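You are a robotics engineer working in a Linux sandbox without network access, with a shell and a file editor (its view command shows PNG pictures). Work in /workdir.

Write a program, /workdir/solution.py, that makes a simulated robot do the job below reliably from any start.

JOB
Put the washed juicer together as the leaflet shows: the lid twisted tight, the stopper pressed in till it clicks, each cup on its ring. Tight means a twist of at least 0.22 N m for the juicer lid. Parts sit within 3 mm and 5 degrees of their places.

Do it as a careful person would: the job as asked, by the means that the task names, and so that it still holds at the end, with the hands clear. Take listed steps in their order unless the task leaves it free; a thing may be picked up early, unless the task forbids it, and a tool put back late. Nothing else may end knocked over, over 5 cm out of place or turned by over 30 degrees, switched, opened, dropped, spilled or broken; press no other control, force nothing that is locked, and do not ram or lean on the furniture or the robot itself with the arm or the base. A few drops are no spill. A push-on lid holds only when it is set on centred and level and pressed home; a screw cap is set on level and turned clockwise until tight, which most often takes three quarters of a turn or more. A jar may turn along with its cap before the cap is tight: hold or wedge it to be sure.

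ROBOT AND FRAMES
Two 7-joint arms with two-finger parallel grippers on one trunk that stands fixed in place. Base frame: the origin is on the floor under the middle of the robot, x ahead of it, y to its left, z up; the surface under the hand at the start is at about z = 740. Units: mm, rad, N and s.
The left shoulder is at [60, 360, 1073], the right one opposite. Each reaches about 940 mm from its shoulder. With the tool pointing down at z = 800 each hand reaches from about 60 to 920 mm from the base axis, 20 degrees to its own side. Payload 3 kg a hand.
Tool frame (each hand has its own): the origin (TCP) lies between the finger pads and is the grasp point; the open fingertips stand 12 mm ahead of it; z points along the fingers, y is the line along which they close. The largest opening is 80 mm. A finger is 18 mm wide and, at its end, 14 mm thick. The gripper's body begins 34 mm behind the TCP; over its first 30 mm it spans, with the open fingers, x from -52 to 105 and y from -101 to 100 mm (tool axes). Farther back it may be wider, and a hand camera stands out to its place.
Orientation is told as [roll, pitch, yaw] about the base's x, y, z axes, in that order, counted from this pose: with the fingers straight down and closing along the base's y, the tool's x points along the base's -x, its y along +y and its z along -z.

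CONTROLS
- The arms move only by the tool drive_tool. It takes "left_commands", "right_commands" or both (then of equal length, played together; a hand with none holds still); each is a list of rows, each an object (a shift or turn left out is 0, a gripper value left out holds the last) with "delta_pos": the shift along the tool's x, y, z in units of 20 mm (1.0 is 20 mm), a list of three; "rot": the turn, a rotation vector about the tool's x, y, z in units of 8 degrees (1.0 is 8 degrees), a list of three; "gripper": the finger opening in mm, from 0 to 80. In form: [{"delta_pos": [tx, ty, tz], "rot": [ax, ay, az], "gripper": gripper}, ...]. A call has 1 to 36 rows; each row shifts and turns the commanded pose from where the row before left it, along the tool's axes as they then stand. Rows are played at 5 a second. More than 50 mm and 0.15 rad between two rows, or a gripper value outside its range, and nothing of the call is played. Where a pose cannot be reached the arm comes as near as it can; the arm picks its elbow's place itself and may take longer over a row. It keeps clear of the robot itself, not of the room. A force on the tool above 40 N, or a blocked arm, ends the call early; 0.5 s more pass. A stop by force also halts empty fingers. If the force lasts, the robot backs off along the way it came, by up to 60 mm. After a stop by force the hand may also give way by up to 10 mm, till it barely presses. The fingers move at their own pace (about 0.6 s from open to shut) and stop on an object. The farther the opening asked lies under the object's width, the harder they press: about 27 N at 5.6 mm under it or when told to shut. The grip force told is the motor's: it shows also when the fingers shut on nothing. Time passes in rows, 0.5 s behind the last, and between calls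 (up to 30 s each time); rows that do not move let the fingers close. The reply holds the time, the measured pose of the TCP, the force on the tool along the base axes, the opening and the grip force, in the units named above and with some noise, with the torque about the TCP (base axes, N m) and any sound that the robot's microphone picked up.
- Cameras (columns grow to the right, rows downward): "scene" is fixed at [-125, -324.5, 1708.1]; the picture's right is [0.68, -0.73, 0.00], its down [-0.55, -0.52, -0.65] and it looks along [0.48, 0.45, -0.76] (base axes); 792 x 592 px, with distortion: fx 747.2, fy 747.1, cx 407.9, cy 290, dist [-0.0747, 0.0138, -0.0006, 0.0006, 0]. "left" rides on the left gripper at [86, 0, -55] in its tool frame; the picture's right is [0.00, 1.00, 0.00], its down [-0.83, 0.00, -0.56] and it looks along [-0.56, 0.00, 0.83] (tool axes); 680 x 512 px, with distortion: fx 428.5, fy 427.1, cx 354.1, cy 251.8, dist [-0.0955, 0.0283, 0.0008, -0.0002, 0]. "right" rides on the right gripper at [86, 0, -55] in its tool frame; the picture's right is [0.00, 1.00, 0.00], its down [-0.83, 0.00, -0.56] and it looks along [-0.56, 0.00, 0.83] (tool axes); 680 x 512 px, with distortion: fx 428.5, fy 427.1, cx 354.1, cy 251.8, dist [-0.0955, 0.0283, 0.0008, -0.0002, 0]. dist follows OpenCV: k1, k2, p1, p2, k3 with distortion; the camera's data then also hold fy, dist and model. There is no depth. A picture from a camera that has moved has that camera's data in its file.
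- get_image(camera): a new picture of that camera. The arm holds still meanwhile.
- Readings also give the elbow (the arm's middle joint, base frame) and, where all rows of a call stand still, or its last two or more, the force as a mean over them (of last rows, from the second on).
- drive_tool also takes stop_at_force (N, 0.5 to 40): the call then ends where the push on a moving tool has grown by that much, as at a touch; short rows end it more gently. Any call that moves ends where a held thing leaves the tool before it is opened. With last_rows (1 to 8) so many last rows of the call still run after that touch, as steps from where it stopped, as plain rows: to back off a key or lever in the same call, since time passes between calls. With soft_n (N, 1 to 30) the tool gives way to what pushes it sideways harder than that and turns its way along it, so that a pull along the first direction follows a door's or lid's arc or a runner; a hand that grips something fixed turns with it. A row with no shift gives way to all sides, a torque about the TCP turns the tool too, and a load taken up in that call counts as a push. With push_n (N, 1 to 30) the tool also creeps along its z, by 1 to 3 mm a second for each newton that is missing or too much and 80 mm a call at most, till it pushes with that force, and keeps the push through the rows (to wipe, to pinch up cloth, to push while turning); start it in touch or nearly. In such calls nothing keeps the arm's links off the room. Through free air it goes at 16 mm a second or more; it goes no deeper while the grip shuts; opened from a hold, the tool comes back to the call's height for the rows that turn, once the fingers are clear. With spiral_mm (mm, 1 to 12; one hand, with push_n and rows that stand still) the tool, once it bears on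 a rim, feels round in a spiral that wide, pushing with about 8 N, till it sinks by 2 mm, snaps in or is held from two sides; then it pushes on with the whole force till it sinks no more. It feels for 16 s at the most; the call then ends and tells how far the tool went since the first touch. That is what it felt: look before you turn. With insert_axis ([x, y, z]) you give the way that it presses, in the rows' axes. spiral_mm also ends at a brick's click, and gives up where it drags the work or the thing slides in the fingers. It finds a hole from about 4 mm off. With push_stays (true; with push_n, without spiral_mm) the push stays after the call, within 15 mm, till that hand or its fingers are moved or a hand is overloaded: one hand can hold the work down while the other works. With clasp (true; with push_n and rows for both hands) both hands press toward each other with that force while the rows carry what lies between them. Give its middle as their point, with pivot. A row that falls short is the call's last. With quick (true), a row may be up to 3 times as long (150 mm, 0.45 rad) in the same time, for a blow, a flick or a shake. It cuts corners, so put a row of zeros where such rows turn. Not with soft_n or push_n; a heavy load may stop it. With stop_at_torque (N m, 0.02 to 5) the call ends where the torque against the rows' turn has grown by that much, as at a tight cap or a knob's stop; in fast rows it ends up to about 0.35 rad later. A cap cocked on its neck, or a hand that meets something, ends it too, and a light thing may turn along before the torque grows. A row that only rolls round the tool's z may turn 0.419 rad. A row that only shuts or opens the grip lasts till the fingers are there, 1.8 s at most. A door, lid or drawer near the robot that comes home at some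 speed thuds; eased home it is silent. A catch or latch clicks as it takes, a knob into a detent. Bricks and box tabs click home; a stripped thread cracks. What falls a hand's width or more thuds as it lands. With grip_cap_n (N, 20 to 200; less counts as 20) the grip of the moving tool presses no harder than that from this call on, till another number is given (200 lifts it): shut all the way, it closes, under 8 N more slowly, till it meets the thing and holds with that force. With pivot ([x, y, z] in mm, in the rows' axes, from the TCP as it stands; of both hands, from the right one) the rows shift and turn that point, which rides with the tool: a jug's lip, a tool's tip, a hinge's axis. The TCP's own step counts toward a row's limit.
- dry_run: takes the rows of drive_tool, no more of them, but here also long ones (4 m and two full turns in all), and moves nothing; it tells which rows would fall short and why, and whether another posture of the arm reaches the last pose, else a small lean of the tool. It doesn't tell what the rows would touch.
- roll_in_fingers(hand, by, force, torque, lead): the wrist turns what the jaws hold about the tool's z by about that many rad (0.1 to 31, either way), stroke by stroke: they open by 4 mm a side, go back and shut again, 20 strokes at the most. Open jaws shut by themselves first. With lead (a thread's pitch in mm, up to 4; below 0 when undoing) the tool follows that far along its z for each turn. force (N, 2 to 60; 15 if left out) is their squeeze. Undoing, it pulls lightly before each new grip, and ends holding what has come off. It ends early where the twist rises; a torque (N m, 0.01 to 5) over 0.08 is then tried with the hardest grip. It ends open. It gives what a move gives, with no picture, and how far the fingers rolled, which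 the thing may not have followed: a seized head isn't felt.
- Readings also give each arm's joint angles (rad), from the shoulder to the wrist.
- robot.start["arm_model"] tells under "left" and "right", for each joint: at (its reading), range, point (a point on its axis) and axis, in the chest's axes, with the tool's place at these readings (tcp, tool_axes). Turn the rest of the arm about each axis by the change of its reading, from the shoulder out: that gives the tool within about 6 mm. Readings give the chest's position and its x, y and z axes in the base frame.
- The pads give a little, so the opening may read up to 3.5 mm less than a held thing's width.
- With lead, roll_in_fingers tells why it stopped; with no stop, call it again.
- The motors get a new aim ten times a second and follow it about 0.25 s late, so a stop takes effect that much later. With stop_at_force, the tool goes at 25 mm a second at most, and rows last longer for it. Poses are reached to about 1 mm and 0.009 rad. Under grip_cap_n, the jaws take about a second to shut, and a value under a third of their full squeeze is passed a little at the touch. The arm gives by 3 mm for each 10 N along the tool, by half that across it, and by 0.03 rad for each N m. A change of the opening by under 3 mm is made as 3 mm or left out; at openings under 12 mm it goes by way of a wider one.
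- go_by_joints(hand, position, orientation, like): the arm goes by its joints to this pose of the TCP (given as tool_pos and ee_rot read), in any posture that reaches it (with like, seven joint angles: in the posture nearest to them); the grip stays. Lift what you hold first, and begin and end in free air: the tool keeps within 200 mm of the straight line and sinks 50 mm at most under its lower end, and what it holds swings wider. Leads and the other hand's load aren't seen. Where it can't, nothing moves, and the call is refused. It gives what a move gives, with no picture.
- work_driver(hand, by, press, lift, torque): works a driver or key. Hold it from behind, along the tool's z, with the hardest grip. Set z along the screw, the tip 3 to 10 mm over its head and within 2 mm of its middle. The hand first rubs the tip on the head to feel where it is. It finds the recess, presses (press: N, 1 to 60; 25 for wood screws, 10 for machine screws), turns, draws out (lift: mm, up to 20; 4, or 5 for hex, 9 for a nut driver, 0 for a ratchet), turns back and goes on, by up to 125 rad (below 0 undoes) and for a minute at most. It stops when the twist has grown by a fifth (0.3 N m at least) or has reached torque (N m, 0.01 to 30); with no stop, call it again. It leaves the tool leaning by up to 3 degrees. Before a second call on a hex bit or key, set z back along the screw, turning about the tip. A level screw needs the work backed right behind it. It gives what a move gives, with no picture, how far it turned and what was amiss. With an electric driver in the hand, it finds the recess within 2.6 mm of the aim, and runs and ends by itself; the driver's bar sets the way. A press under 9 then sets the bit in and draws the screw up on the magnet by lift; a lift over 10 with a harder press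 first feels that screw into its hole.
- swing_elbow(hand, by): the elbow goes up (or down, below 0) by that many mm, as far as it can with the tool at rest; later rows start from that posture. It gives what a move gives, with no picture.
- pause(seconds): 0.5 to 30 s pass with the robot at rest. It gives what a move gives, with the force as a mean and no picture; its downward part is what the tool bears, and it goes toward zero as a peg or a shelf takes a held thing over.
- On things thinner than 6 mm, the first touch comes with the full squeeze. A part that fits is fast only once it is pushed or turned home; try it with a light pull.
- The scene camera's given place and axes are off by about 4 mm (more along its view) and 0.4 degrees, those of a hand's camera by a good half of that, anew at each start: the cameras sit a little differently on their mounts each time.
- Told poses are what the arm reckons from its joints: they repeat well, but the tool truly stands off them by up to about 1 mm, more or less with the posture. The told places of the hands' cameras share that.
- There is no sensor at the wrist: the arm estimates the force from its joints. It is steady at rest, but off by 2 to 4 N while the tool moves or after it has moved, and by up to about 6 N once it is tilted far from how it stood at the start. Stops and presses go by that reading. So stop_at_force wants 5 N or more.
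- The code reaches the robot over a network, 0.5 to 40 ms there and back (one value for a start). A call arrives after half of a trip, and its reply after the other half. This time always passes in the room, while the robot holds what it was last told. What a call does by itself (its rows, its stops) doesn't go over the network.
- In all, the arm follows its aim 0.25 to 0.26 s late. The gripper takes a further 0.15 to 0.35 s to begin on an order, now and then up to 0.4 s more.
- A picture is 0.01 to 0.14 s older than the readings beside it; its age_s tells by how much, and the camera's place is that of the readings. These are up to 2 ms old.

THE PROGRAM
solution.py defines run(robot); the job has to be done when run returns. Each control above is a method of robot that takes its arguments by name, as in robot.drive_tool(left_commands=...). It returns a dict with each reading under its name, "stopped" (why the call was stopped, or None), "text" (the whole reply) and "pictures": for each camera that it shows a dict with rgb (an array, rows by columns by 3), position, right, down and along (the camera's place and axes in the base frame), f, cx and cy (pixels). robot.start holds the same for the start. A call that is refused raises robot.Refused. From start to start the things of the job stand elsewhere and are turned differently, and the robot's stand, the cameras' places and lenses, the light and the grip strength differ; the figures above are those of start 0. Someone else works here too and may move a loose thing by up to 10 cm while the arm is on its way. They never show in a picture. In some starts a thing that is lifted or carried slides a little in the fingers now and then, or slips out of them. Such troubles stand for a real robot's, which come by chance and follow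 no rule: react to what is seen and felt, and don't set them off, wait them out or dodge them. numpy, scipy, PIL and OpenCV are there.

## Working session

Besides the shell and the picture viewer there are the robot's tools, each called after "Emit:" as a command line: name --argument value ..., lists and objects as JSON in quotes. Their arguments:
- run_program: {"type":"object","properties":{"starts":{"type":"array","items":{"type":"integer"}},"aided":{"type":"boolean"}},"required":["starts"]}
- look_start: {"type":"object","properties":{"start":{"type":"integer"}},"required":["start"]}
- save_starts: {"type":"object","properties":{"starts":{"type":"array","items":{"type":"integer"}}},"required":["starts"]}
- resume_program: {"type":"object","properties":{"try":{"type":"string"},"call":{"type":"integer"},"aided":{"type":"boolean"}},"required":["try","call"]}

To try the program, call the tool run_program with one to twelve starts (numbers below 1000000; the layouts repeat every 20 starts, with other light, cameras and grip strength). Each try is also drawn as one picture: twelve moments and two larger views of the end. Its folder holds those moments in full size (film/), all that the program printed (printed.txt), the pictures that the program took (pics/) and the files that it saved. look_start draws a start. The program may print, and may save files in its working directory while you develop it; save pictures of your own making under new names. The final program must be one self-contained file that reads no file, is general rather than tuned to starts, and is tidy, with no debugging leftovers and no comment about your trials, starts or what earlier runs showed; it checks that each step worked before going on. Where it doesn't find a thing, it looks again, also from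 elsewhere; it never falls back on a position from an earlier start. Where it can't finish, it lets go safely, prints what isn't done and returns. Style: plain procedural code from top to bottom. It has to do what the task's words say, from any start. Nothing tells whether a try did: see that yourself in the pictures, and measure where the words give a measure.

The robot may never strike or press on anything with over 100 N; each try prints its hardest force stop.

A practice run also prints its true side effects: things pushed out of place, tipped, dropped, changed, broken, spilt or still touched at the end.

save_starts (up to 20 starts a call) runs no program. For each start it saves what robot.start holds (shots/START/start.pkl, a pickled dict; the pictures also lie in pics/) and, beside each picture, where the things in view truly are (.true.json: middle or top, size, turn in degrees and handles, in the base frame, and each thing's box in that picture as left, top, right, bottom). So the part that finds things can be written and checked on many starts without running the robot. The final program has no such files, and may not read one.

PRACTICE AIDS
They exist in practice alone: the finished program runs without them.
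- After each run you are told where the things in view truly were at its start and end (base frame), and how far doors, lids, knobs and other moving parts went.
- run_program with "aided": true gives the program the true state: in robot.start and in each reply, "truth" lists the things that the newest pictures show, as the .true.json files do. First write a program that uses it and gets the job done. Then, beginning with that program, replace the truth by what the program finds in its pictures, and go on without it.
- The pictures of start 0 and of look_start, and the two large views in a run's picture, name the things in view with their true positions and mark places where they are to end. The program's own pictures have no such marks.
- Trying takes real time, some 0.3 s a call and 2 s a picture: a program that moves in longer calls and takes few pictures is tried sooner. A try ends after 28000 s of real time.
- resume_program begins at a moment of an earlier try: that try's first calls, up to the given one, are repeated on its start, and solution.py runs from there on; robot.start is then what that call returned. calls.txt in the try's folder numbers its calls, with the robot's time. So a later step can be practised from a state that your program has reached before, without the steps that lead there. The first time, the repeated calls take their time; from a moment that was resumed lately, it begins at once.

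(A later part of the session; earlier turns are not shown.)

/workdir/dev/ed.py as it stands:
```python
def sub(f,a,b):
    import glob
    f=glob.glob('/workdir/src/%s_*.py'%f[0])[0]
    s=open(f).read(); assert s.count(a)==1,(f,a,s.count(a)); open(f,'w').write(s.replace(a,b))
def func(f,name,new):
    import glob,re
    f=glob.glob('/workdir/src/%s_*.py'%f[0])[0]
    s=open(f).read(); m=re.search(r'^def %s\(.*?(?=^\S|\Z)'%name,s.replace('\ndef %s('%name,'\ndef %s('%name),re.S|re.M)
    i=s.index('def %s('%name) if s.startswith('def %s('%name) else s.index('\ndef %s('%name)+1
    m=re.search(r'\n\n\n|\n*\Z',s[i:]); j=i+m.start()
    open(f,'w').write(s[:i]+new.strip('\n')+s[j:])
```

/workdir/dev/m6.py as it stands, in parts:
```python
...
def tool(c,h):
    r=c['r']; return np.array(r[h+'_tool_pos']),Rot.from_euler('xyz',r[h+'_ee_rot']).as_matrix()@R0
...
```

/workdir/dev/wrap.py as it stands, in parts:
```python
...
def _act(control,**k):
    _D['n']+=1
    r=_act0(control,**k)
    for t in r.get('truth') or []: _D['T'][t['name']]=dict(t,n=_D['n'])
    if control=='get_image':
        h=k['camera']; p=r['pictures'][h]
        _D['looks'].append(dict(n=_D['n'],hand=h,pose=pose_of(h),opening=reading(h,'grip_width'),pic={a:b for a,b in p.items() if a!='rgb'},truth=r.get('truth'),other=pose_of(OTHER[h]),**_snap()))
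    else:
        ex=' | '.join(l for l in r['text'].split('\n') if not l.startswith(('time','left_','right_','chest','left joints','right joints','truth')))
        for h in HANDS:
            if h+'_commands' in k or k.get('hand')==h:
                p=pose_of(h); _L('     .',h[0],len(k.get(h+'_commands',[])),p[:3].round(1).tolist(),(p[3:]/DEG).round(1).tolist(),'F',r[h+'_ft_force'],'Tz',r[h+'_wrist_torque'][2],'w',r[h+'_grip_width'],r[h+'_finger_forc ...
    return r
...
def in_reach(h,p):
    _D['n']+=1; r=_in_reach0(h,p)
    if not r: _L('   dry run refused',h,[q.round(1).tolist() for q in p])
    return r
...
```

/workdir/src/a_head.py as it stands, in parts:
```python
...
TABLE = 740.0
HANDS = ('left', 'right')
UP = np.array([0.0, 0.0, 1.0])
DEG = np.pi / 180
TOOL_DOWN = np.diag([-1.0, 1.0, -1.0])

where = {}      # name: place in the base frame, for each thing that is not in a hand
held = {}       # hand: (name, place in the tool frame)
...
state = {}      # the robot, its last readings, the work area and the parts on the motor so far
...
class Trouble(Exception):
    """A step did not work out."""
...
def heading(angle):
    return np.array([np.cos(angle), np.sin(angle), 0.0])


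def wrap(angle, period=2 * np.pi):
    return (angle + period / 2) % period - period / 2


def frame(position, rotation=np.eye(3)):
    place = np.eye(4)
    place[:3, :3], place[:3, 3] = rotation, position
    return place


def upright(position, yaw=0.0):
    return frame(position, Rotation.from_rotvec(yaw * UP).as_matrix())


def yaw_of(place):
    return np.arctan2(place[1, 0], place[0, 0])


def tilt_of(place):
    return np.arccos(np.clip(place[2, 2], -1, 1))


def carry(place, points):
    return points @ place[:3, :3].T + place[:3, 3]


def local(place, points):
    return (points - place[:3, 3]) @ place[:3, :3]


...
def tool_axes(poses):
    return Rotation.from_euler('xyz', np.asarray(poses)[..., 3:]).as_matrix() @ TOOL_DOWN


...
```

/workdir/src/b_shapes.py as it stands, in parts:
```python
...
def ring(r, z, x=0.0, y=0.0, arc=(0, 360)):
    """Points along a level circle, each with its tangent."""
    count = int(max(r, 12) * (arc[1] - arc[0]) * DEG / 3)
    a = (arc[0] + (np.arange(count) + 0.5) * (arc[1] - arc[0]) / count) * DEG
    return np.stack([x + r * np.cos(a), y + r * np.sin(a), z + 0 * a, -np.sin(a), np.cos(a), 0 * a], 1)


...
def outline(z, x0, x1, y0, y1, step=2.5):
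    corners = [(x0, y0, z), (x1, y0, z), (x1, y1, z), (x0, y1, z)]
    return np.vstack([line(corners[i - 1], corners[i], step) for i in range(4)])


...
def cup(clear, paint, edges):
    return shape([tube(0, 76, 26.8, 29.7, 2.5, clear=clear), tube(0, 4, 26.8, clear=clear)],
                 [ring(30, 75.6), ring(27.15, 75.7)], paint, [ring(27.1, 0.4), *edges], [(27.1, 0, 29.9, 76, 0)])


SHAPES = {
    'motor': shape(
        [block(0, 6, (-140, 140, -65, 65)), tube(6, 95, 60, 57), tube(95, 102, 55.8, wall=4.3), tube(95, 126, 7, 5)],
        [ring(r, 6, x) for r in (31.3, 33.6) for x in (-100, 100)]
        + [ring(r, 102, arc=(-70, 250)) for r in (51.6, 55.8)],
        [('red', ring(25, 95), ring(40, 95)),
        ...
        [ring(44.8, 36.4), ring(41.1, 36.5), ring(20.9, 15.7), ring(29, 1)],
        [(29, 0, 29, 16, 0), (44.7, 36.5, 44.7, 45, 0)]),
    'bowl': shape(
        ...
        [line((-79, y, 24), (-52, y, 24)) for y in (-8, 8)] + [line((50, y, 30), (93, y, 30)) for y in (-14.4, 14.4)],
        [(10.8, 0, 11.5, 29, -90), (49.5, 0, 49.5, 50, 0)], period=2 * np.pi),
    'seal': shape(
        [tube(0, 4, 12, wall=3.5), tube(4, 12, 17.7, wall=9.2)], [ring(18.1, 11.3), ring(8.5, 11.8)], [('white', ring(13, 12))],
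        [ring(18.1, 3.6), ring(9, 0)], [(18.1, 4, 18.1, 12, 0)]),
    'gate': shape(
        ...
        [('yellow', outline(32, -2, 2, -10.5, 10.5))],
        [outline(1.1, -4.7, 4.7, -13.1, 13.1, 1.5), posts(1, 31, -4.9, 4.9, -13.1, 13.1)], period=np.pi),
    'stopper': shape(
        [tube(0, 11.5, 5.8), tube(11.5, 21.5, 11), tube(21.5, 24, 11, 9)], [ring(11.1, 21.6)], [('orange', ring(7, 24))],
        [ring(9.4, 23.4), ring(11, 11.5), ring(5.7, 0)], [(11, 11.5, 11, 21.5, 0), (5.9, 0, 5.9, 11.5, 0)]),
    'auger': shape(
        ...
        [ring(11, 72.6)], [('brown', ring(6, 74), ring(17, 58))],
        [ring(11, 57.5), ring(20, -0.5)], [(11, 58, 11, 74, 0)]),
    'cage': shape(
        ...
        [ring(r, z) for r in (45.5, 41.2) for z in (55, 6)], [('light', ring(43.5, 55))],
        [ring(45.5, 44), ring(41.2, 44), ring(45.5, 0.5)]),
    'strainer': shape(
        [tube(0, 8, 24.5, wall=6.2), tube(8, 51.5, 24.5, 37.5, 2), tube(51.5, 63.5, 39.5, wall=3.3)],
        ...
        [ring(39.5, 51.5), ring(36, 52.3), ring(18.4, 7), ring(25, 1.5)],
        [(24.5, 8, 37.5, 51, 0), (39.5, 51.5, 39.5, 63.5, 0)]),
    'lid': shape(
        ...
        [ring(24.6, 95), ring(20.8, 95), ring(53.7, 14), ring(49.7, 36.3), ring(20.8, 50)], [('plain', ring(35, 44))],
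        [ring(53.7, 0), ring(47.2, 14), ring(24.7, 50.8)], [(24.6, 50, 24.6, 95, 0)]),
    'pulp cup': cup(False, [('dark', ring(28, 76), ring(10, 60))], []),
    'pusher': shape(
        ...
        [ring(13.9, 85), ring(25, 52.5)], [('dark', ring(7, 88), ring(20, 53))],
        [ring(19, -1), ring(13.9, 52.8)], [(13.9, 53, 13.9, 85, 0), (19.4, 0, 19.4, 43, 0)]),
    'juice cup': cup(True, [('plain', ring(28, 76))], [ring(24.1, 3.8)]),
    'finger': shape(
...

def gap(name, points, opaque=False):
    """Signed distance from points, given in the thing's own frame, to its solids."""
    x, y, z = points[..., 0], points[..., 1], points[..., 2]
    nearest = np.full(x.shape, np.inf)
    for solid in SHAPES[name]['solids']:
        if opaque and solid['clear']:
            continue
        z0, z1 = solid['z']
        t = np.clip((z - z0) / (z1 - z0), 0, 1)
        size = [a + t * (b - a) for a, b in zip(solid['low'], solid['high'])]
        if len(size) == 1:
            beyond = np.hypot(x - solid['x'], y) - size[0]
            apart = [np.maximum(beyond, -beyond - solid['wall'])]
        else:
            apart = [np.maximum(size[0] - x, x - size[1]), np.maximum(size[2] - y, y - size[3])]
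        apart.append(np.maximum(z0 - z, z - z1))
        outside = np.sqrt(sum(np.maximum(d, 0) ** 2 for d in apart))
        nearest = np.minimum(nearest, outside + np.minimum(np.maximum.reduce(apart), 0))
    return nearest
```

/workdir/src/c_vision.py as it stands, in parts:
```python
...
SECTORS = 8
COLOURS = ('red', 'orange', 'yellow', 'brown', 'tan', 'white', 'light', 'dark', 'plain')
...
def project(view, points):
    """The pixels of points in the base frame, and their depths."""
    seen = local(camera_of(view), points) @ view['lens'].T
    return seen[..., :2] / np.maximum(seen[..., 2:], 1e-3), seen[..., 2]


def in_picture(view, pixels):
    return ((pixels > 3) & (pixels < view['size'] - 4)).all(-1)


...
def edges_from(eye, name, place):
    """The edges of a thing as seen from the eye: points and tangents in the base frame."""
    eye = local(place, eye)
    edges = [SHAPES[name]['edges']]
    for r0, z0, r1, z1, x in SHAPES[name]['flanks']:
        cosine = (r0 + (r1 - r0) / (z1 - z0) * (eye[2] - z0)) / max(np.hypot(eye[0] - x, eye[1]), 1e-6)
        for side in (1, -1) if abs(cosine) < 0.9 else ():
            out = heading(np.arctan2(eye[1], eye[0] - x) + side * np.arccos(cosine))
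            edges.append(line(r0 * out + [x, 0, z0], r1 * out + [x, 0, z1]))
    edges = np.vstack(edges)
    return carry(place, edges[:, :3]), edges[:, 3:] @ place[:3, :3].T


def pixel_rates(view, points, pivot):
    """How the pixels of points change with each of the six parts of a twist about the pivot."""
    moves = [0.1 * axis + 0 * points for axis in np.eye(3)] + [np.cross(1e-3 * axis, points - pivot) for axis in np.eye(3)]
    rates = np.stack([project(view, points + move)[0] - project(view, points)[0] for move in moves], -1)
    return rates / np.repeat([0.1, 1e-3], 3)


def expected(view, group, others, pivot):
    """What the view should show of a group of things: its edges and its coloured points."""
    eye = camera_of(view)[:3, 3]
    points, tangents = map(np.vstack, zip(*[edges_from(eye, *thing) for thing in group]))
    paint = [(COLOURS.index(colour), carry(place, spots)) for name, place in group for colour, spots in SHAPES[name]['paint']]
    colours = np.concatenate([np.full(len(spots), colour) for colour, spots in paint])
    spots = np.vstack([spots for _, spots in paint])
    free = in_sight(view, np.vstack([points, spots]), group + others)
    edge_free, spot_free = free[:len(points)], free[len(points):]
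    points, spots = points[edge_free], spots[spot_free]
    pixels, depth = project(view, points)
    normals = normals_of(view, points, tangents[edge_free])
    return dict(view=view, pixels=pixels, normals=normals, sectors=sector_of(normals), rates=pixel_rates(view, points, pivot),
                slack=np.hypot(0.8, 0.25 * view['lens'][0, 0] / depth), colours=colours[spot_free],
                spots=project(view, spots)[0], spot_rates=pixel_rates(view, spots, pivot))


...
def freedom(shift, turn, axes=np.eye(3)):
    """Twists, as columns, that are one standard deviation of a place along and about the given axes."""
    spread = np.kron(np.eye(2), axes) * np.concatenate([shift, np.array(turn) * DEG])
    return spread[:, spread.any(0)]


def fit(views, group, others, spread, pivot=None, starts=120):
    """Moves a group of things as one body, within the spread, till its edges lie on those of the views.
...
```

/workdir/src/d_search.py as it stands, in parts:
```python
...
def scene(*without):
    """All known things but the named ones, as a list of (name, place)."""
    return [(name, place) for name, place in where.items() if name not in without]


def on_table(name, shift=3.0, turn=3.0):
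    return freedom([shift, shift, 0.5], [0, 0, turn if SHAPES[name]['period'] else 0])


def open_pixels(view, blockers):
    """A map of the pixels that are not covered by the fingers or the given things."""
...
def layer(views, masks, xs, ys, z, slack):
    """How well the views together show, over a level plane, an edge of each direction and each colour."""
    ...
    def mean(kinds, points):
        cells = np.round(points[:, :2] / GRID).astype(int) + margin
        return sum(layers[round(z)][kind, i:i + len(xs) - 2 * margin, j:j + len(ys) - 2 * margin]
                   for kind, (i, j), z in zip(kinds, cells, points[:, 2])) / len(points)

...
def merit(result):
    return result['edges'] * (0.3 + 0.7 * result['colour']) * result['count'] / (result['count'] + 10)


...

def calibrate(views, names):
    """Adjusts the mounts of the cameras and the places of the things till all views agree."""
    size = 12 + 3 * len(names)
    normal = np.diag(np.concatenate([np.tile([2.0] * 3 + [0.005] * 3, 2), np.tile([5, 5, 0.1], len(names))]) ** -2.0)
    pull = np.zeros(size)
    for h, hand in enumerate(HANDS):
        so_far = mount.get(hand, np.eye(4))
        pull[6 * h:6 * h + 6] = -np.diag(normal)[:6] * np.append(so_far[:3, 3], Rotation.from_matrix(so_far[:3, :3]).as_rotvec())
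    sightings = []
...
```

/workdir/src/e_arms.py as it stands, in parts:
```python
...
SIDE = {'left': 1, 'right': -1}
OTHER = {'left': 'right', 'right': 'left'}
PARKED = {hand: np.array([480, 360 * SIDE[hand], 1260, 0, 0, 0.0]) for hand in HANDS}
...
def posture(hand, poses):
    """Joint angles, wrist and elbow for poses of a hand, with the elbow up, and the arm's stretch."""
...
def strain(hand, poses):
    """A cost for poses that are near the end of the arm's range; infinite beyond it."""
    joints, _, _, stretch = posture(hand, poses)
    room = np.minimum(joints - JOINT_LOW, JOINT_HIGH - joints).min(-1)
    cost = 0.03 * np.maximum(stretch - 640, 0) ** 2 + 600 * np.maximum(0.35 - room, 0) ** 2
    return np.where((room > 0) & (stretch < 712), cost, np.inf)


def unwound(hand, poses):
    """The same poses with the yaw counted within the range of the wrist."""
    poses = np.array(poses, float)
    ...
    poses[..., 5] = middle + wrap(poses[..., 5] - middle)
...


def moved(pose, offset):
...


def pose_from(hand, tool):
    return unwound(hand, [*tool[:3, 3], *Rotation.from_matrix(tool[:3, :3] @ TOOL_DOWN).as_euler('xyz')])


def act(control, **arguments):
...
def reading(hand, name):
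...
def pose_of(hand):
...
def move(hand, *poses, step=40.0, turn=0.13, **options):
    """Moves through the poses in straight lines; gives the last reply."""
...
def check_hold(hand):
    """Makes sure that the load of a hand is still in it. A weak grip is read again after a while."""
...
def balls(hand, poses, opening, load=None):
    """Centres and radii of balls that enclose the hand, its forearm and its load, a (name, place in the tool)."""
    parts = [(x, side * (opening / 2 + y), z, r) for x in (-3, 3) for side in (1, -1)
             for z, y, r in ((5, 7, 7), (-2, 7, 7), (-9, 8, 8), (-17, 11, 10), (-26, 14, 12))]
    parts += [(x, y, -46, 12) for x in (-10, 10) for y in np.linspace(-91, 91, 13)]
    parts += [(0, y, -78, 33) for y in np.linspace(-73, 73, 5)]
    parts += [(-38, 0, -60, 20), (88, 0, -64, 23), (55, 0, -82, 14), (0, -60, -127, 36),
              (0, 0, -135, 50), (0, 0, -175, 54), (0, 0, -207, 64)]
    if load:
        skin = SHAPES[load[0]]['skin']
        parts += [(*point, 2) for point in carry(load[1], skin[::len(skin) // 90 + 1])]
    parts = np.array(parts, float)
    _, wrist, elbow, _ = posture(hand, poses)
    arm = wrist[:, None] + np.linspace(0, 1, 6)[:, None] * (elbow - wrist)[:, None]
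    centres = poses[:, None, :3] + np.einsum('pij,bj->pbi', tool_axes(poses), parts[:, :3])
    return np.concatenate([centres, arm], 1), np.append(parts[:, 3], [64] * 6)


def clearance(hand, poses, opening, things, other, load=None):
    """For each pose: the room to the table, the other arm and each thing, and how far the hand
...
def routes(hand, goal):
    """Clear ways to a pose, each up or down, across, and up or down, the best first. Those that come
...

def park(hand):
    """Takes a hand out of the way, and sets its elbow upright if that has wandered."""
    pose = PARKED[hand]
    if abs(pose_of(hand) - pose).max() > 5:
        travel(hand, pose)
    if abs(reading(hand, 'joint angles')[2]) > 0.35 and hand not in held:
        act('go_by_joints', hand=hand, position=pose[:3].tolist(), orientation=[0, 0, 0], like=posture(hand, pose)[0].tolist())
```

```bash
cd /workdir/dev; cat > _e.py <<'EOF'
from ed import *
sub('a',"TOOL_DOWN = np","FALLEN = 30 * DEG\nTOOL_DOWN = np")
# ---- shapes
func('b','shape','''
def shape(solids, marks, paint, edges=(), flanks=(), period=None, rests=()):
    """Marks are the level edges that show from above. Flanks are cones, (r0, z0, r1, z1, x), whose
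    outline depends on the viewpoint. The period is the turn after which the thing looks the same.
    Rests are its tilts, in degrees about its x and y, when it has fallen over."""
    skin = []
    for solid in solids:
        z0, z1 = solid['z']
        for t in np.linspace(0, 1, int((z1 - z0) / 9) + 2):
            size = (1 - t) * np.array(solid['low']) + t * np.array(solid['high'])
            z = z0 + t * (z1 - z0)
            skin.append(ring(size[0], z, solid['x'])[::2] if len(size) == 1 else outline(z, *size, step=7))
    skin = np.vstack(skin)[:, :3]
    middle = (skin.min(0) + skin.max(0)) / 2
    return dict(solids=solids, marks=np.vstack(marks), edges=np.vstack([*marks, *edges]), flanks=flanks, rests=rests,
                paint=[(colour, np.vstack(points)[:, :3]) for colour, *points in paint], period=period,
                skin=skin, middle=middle, reach=np.linalg.norm(skin - middle, axis=1).max(),
                radius=np.hypot(skin[:, 0], skin[:, 1]).max(), height=skin[:, 2].max())
''')
sub('b',"[(27.1, 0, 29.9, 76, 0)])","[(27.1, 0, 29.9, 76, 0)],\n                 rests=[(0, 88), (0, 180)])")
sub('b',"(44.7, 36.5, 44.7, 45, 0)]),","(44.7, 36.5, 44.7, 45, 0)], rests=[(0, 67), (0, 180)]),")
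sub('b',"(49.5, 0, 49.5, 50, 0)], period=2 * np.pi),","(49.5, 0, 49.5, 50, 0)], period=2 * np.pi, rests=[(-90, 0), (0, 180)]),")
sub('b',"[(18.1, 4, 18.1, 12, 0)]),","[(18.1, 4, 18.1, 12, 0)], rests=[(0, 90), (0, 180)]),")
sub('b',"-13.1, 13.1)], period=np.pi),","-13.1, 13.1)],\n        period=np.pi, rests=[(0, 90), (90, 0), (0, 180)]),")
sub('b',"(5.9, 0, 5.9, 11.5, 0)]),","(5.9, 0, 5.9, 11.5, 0)],\n        rests=[(0, 66), (0, 90), (0, 180)]),")
sub('b',"[(11, 58, 11, 74, 0)]),","[(11, 58, 11, 74, 0)], rests=[(0, 80), (0, 120)]),")
sub('b',"ring(45.5, 0.5)]),","ring(45.5, 0.5)], rests=[(0, 90), (0, 180)]),")
sub('b',"(39.5, 51.5, 39.5, 63.5, 0)]),","(39.5, 51.5, 39.5, 63.5, 0)], rests=[(0, 74), (0, 180)]),")
sub('b',"[(24.6, 50, 24.6, 95, 0)]),","[(24.6, 50, 24.6, 95, 0)], rests=[(0, 113)]),")
sub('b',"(19.4, 0, 19.4, 43, 0)]),","(19.4, 0, 19.4, 43, 0)],\n        rests=[(0, 84), (0, 108)]),")
sub('b',"def gap(name",'''def laid_down(name, rotation):
    """The place of a thing that is turned so, with its middle over the origin and its lowest point on it."""
    model = SHAPES[name]
    return frame(-np.append((rotation @ model['middle'])[:2], (model['skin'] @ rotation[2]).min()), rotation)


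def gap(name''')
# ---- vision
sub('c',"""    eye = local(place, eye)
    edges = [SHAPES[name]['edges']]
    for r0, z0, r1, z1, x in SHAPES[name]['flanks']:
""","""    eye, model = local(place, eye), SHAPES[name]
    edges = [model['edges']]
    cones = [(*s['low'], s['z'][0], *s['high'], s['z'][1], s['x']) for s in model['solids'] if 'x' in s]
    for r0, z0, r1, z1, x in cones if tilt_of(place) > FALLEN else model['flanks']:
""")
sub('c',"def pixel_rates(",'''def paint_of(name, place):
    """The colours of a thing, each with its points in the base frame."""
    paint, skin = SHAPES[name]['paint'], SHAPES[name]['skin']
    if tilt_of(place) > FALLEN and len(paint) == 1:
        paint = [(paint[0][0], 0.93 * skin[::len(skin) // 150 + 1] + 0.07 * SHAPES[name]['middle'])]
    return [(COLOURS.index(colour), carry(place, spots)) for colour, spots in paint]


def pixel_rates(''')
sub('c',"[(COLOURS.index(colour), carry(place, spots)) for name, place in group for colour, spots in SHAPES[name]['paint']]","[entry for thing in group for entry in paint_of(*thing)]")
# ---- search
sub('d','''def calibrate(''','''def leeway(name, place, shift, turn):
    """How far the place of a thing that stands or lies somewhere may be off."""
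    return on_table(name, shift, turn) if tilt_of(place) < 2 * DEG else freedom([shift, shift, 1.0], [2, 2, turn])


def odd_spots(views, name, low, high, number=4):
    """Points on the table at which the views show edges and the colour of a thing, and no known thing stands."""
    model = SHAPES[name]
    xs, ys = [np.arange(low[i], high[i], 4.0) for i in (0, 1)]
    shown = layer(views, [open_pixels(view, scene(name)) for view in views], xs, ys, TABLE + 0.7 * model['radius'], 3.0)
    edges, colour = [cv2.GaussianBlur(part, (0, 0), model['reach'] / 8)
                     for part in (shown[:SECTORS].mean(0), shown[SECTORS + COLOURS.index(model['paint'][-1][0])])]
    score, grid = edges * (0.1 + colour), np.stack(np.meshgrid(xs, ys, [TABLE], indexing='ij'), -1)[:, :, 0]
    spots = []
    while len(spots) < number and score.max() > 0:
        spots.append(grid[np.unravel_index(score.argmax(), score.shape)])
        score[np.linalg.norm(grid - spots[-1], axis=-1) < 0.7 * model['reach']] = 0
    return spots


def search_fallen(views, name, spots):
    """The best place for a thing that has fallen over near one of the spots, and how well the views bear it out."""
    model, found = SHAPES[name], [(0.0, None)]
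    for spot in spots:
        near = [view for view in views if in_picture(view, project(view, spot + 10 * UP)[0])][:5]
        for rest in model['rests']:
            lying = laid_down(name, Rotation.from_rotvec(np.array([*rest, 0]) * DEG).as_matrix())
            turns = model['period'] or rest[1] < 180
            spread, trials = freedom([model['reach'] / 4] * 2 + [1.0], [0, 0, 8 * bool(turns)]), []
            for yaw in np.arange(0, 360 if turns else 1, 20) * DEG:
                place = upright(spot, yaw) @ lying
                result = fit(near, [(name, place)], scene(name), spread, spot, starts=48)
                trials.append((merit(result), result['motion'] @ place))
            for _, place in sorted(trials, key=lambda trial: -trial[0])[:2]:
                result = fit(near, [(name, place)], scene(name), leeway(name, place, 3, 4), carry(place, model['middle']))
                found.append((merit(result), result['motion'] @ place))
    return max(found, key=lambda entry: entry[0])


def calibrate(''')
# ---- arms
sub('e',"""    parts += [(-38, 0, -60, 20), (88, 0, -64, 23), (55, 0, -82, 14), (0, -60, -127, 36),
""","""    parts += [(x, side * (opening / 2 + 7), 9, 3) for x in (-6.5, 6.5) for side in (1, -1)]
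    parts += [(-38, 0, -60, 20), (86, -5, -66, 19), (86, 5, -66, 19), (55, 0, -82, 14), (0, -60, -127, 36),
""")
func('e','travel','''
def raise_elbow(hand):
    """The elbow wanders as the arm moves; far from the top it could meet a wall."""
    if np.linalg.norm(reading(hand, 'elbow') - posture(hand, pose_of(hand))[2]) > 60:
        act('swing_elbow', hand=hand, by=300)


def travel(hand, goal):
    """Takes a hand to a pose by a clear way."""
    goal = unwound(hand, goal)
    for _, way in zip(range(12), routes(hand, goal)):
        if in_reach(hand, way):
            for leg in [way[:-1], way[-1:]] if len(way) > 1 and way[-2][2] > goal[2] + 60 else [way]:
                raise_elbow(hand)
                stopped = move(hand, *leg)['stopped']
                check_hold(hand)
                if stopped or np.linalg.norm((pose_of(hand) - leg[-1])[:3]) > 12:
                    raise Trouble('the %s hand was stopped on its way' % hand)
            return raise_elbow(hand)
    raise Trouble('no clear way for the %s hand' % hand)
''')
func('e','park','''
def park(hand):
    if abs(pose_of(hand) - PARKED[hand]).max() > 5:
        travel(hand, PARKED[hand])
''')
sub('e','''def pose_from(hand, tool):
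    return unwound(hand, [*tool[:3, 3], *Rotation.from_matrix(tool[:3, :3] @ TOOL_DOWN).as_euler('xyz')])''',
'''def pose_from(hand, tools):
    angles = Rotation.from_matrix(tools[..., :3, :3] @ TOOL_DOWN).as_euler('xyz')
    return unwound(hand, np.concatenate([tools[..., :3, 3], angles], -1))''')
EOF
python _e.py
cat > ../src/f_plan.py <<'EOF'
# ---------------------------------------------------------------- choosing hands and grips

def grip(*waists, pitch=0, play=13.0, shut=0.0):
    """How a part is held. A waist is (z, width, back, out): the fingers shut at the height z, where the
    part is so wide, on its axis or on a wall that is so far out, and the TCP stays back from that spot.
    The first waist and the pitch serve to seat the part, the others to pick it up when it has fallen.
    The fingers are told to shut to the opening given, and let go by opening by the play."""
    return dict(waists=waists, pitch=pitch, play=play, shut=shut)


GRIPS = {
    'bowl': grip((40, 3, 0, 48.25)),
    'seal': grip((8, 36, 10, 0), play=4.0, shut=32.5),
    'cage': grip((51.5, 4, 9, 43.4), (3.5, 4, 9, 43.4)),
    'strainer': grip((59.5, 3, 9, 37.8), (3, 49, 8, 0)),
    'auger': grip((66, 22, 6, 0), (68, 22, 7, 0)),
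    'lid': grip((81, 49, 0, 0), play=18.0),
    'gate': grip((26.3, 27, 9, 0), (20, 27, 14.5, 0), (20, 27, 18, 0), (21, 10, 7, 0), (10, 27, 5, 0), pitch=-15),
    'stopper': grip((16.8, 22, 8.5, 0), (18.5, 22, 8.5, 0), (2.5, 11.6, 9, 0), pitch=-15, play=16.0),
    'hopper': grip((41.5, 3, 9, 42.9), (6, 58, 8, 0)),
    'pusher': grip((76, 28, 6, 0)),
    'pulp cup': grip((63, 59, 0, 0), (15, 55, 0, 0), pitch=55, play=17.0),
    'juice cup': grip((63, 59, 0, 0), (15, 55, 0, 0), pitch=55, play=17.0),
}
WIDER = 21.0

# In the order of the leaflet: the part on which it sits, its x and z there, the height over its seat
# at which it is clear of everything, and the one at which it is about to enter a narrow fit.
SEATS = {
    'bowl': ('motor', 0, 95, 60, 14),
    'seal': ('motor', 0, 95.3, 65, 36),
    'cage': ('bowl', 0, 4, 75, 52),
    'strainer': ('bowl', 0, 4, 85, 22),
    'auger': ('motor', 0, 108, 85, 30),
    'lid': ('bowl', 0, 40, 75, 17),
    'gate': ('bowl', 82.5, 13, 50, 22),
    'stopper': ('bowl', -90, 18, 45, 16),
    'hopper': ('lid', 0, 83, 45, 17),
    'pusher': ('lid', 0, 52.5, 100, 50),
    'pulp cup': ('motor', 100, 6.3, 30, 4),
    'juice cup': ('motor', -100, 6.3, 30, 4),
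}


def seat(name):
    base, x, z = SEATS[name][:3]
    return (where[base] if base in state['built'] else seat(base)) @ frame([x, 0, z])


def scene_at(name):
    """The other things as they will stand when it is the turn of this part."""
    earlier = list(SEATS)[:list(SEATS).index(name)]
    return [(other, seat(other) if other in earlier and other not in state['built'] else place) for other, place in scene(name)]


def way_for(purpose, name, pose):
    """The poses by which a hand comes to 'take' a part, to 'leave' it on the table or to 'seat' it.
    Cups slide in from the side, under the outlets."""
    if purpose == 'take':
        return [moved(pose, -75 * tool_axes(pose)[:, 2]), pose]
    high, low = [moved(pose, lift * UP) for lift in (SEATS[name][3:] if purpose == 'seat' else (45, 12))]
    if purpose == 'seat' and 'cup' in name:
        return [moved(high, 55 * heading(pose[5])), moved(low, 55 * heading(pose[5])), low, pose]
    return [high, low, pose]


def rate(purpose, hand, name, poses, width, things, least=1.5):
    """A cost for each pose: for strain, for lack of room, and for reaching across."""
    ways = np.array([[moved(way[0], 40 * UP), *way] for way in [way_for(purpose, name, pose) for pose in poses]])
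    ways = np.concatenate([ways, (ways[:, 1:] + ways[:, :-1]) / 2], 1)
    opening = min(width + (WIDER if purpose == 'take' else GRIPS[name]['play']), 80)
    room, beyond = clearance(hand, ways.reshape(-1, 6), opening, things, PARKED[OTHER[hand]])
    room, beyond = room.reshape(*ways.shape[:2], -1).min(1), beyond.reshape(ways.shape[:2]).max(1)
    weights = [0.3, 1] + [0.2 if other == name else 1 for other, _ in things]
    costs = strain(hand, ways).max(1) + np.maximum(16 - room, 0) ** 2 @ weights + 4 * beyond
    costs += 4 * wrap(poses[:, 5]) ** 2 + 0.002 * np.maximum(-SIDE[hand] * poses[:, 1], 0) ** 2
    return np.where(room.min(1) > least, costs, np.inf)


def holds(name, place, waist, spare):
    """The ways to hold a part by a waist with the hand above it, as rows of (pitch, side, turn), and the
    tool's places in the part's own frame. Spare holds serve only to move a part on the table."""
    z, _, back, out = waist
    pitches = [GRIPS[name]['pitch']] if not spare else range(-170, 171, 5) if tilt_of(place) > FALLEN else range(-40, 31, 10)
    turns = range(0, 360, 180 if name == 'gate' and not spare else 15)
    ways = np.array([(pitch, side, turn) for pitch in pitches for side in ((1, -1) if out else [0]) for turn in turns])
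    tools = np.tile(np.eye(4), (len(ways), 1, 1))
    tools[:, :3, :3] = Rotation.from_euler('yz', ways[:, ::2] * DEG).as_matrix() @ TOOL_DOWN
    tools[:, :3, 3] = z * UP + out * ways[:, 1:2] * tools[:, :3, 1] - back * tools[:, :3, 2]
    _, slope, lean = (place @ tools)[:, 2, :3].T
    fitting = (-lean > np.cos(62 * DEG)) & (abs(slope) < np.sin((8 if spare else 25) * DEG))
    return ways[fitting], tools[fitting]


def spare_costs(hand, name, width, ways, tools):
    """Costs of spare holds: the fingers must shut on the waist alone, and it is best if the part can be
    stood up without the hand meeting the table."""
    centres, radii = balls(hand, pose_from(hand, frame([500, 0, 0]) @ tools), width + 2)
    centres, radii = centres[:, :-6] - [500, 0, 0], radii[:-6]
    room, pitch = (centres[..., 2] - radii).min(1), abs(ways[:, 0])
    costs = np.where((room > 1.5) & (pitch <= 65), 0.3 * np.maximum(16 - room, 0) ** 2, 300 + 3 * pitch)
    return np.where((gap(name, centres) - radii).min(1) > -1.5, costs, np.inf)


def options(purpose, name, place, things, spare=False):
    """The cost and the best pose for each way to hold a part at a place, by (hand, waist, pitch, side, turn)."""
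    period, x, found = SHAPES[name]['period'], SEATS[name][1], {}
    for waist in GRIPS[name]['waists'][:None if spare and tilt_of(place) > FALLEN else 1]:
        ways, tools = holds(name, place, waist, spare)
        for hand in HANDS if len(ways) else ():
            poses = pose_from(hand, place @ tools)
            on_juicer = carry(place, SHAPES[name]['skin'])[:, 2].min() > TABLE + 3
            costs = rate(purpose, hand, name, poses, waist[1], things + [(name, place)], -1 if on_juicer else 1.5)
            if spare:
                costs += 100 * poses[:, 4] ** 2 + spare_costs(hand, name, waist[1], ways, tools)
            if name == 'gate':
                costs += 200 * wrap(ways[:, 2] * DEG, np.pi / 2) ** 2
            if purpose == 'seat':
                best_yaw = yaw_of(place) + ((0 if x * GRIPS[name]['pitch'] > 0 else np.pi) if x else np.pi / 2)
                costs += 60 * wrap(poses[:, 5] - best_yaw, 2 * np.pi if x else np.pi) ** 2
            for (pitch, side, turn), cost, pose in zip(ways.tolist(), costs, poses):
                key = (hand, waist, pitch, side, turn % round(period / DEG) if period else 0)
                cost += 150 * state['failed'].count((name, key))
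                if cost < found.get(key, (np.inf,))[0]:
                    found[key] = (cost, pose)
    return found


def cheapest(takes, seats=None):
    """The cheapest hold to take a part that, if seats are given, also serves to seat it; or None."""
    costs = {key: takes[key][0] + (seats[key][0] if seats else 0) for key in takes if seats is None or key in seats}
    return min(costs, key=costs.get) if costs else None


def free_spots(name):
    """Places on the table, among the places where the things were found, the roomiest first."""
    hull = state['table']
    (x0, y0), (x1, y1) = hull.min(0), hull.max(0)
    spots = np.array([(x, y, TABLE) for x in np.arange(x0, x1, 25) for y in np.arange(y0, y1, 25)
                      if cv2.pointPolygonTest(hull, (float(x), float(y)), False) > 0])
    room = [gap(other, local(place, spots + 3 * UP)) for other, place in scene(name)]
    room = np.min(room + [np.linalg.norm(spots - spot, axis=1) - 20 for spot in state['blocked']], 0) - SHAPES[name]['radius']
    rank = np.minimum(room, 70) - 0.03 * np.linalg.norm(spots[:, :2] - [450, 0], axis=1)
    return [spots[k] for k in np.argsort(-rank) if room[k] > 20]


def plans_to_leave(hand, stance):
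    """Plans to leave the load of a hand on the table in a stance, each as (cost, place, pose).
    From where it is left standing, it has to be able to go on to its seat."""
    name, inside = held[hand]
    later, plans = scene_at(name), []
    seats = options('seat', name, seat(name), later)
    for spot in free_spots(name)[:160:2]:
        places = np.array([upright(spot, yaw) @ stance for yaw in np.arange(0, 360, 15) * DEG])
        poses = pose_from(hand, places @ np.linalg.inv(inside))
        costs = rate('leave', hand, name, poses, reading(hand, 'grip_width'), scene(), 0.5)
        for k in np.argsort(costs)[:12:3] if SHAPES[name]['period'] else [costs.argmin()]:
            if costs[k] < np.inf and tilt_of(stance) > FALLEN:
                plans.append((costs[k], places[k], poses[k]))
            elif costs[k] < np.inf:
                takes = options('take', name, places[k], later)
                key = cheapest(takes, seats)
                plans += [(costs[k] + takes[key][0] + seats[key][0], places[k], poses[k])] if key else []
        if len(plans) > 11:
            break
    return plans


def plan_to_leave(hand):
    """A place on the table for the load of a hand, and the pose to leave it there: standing if that can
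    be done, else lying, and turned as far toward standing as the hand can lean."""
    name, inside = held[hand]
    pitch = np.arctan2(inside[0, 2], -inside[2, 2])
    leans = [np.sign(pitch) * lean * DEG for lean in (55, 45, 35, 0) if abs(pitch) > (lean + 69) * DEG]
    stances = [np.eye(4)] * int(abs(pitch) < 72 * DEG)
    stances += [laid_down(name, tool_axes([0, 0, 0, 0, lean, 0]) @ inside[:3, :3]) for lean in leans]
    for stance in stances:
        plans = plans_to_leave(hand, stance)
        if plans:
            return min(plans, key=lambda plan: plan[0])[1:]
    raise Trouble('no room on the table for the ' + name)


EOF
```

```text
(no output)
```

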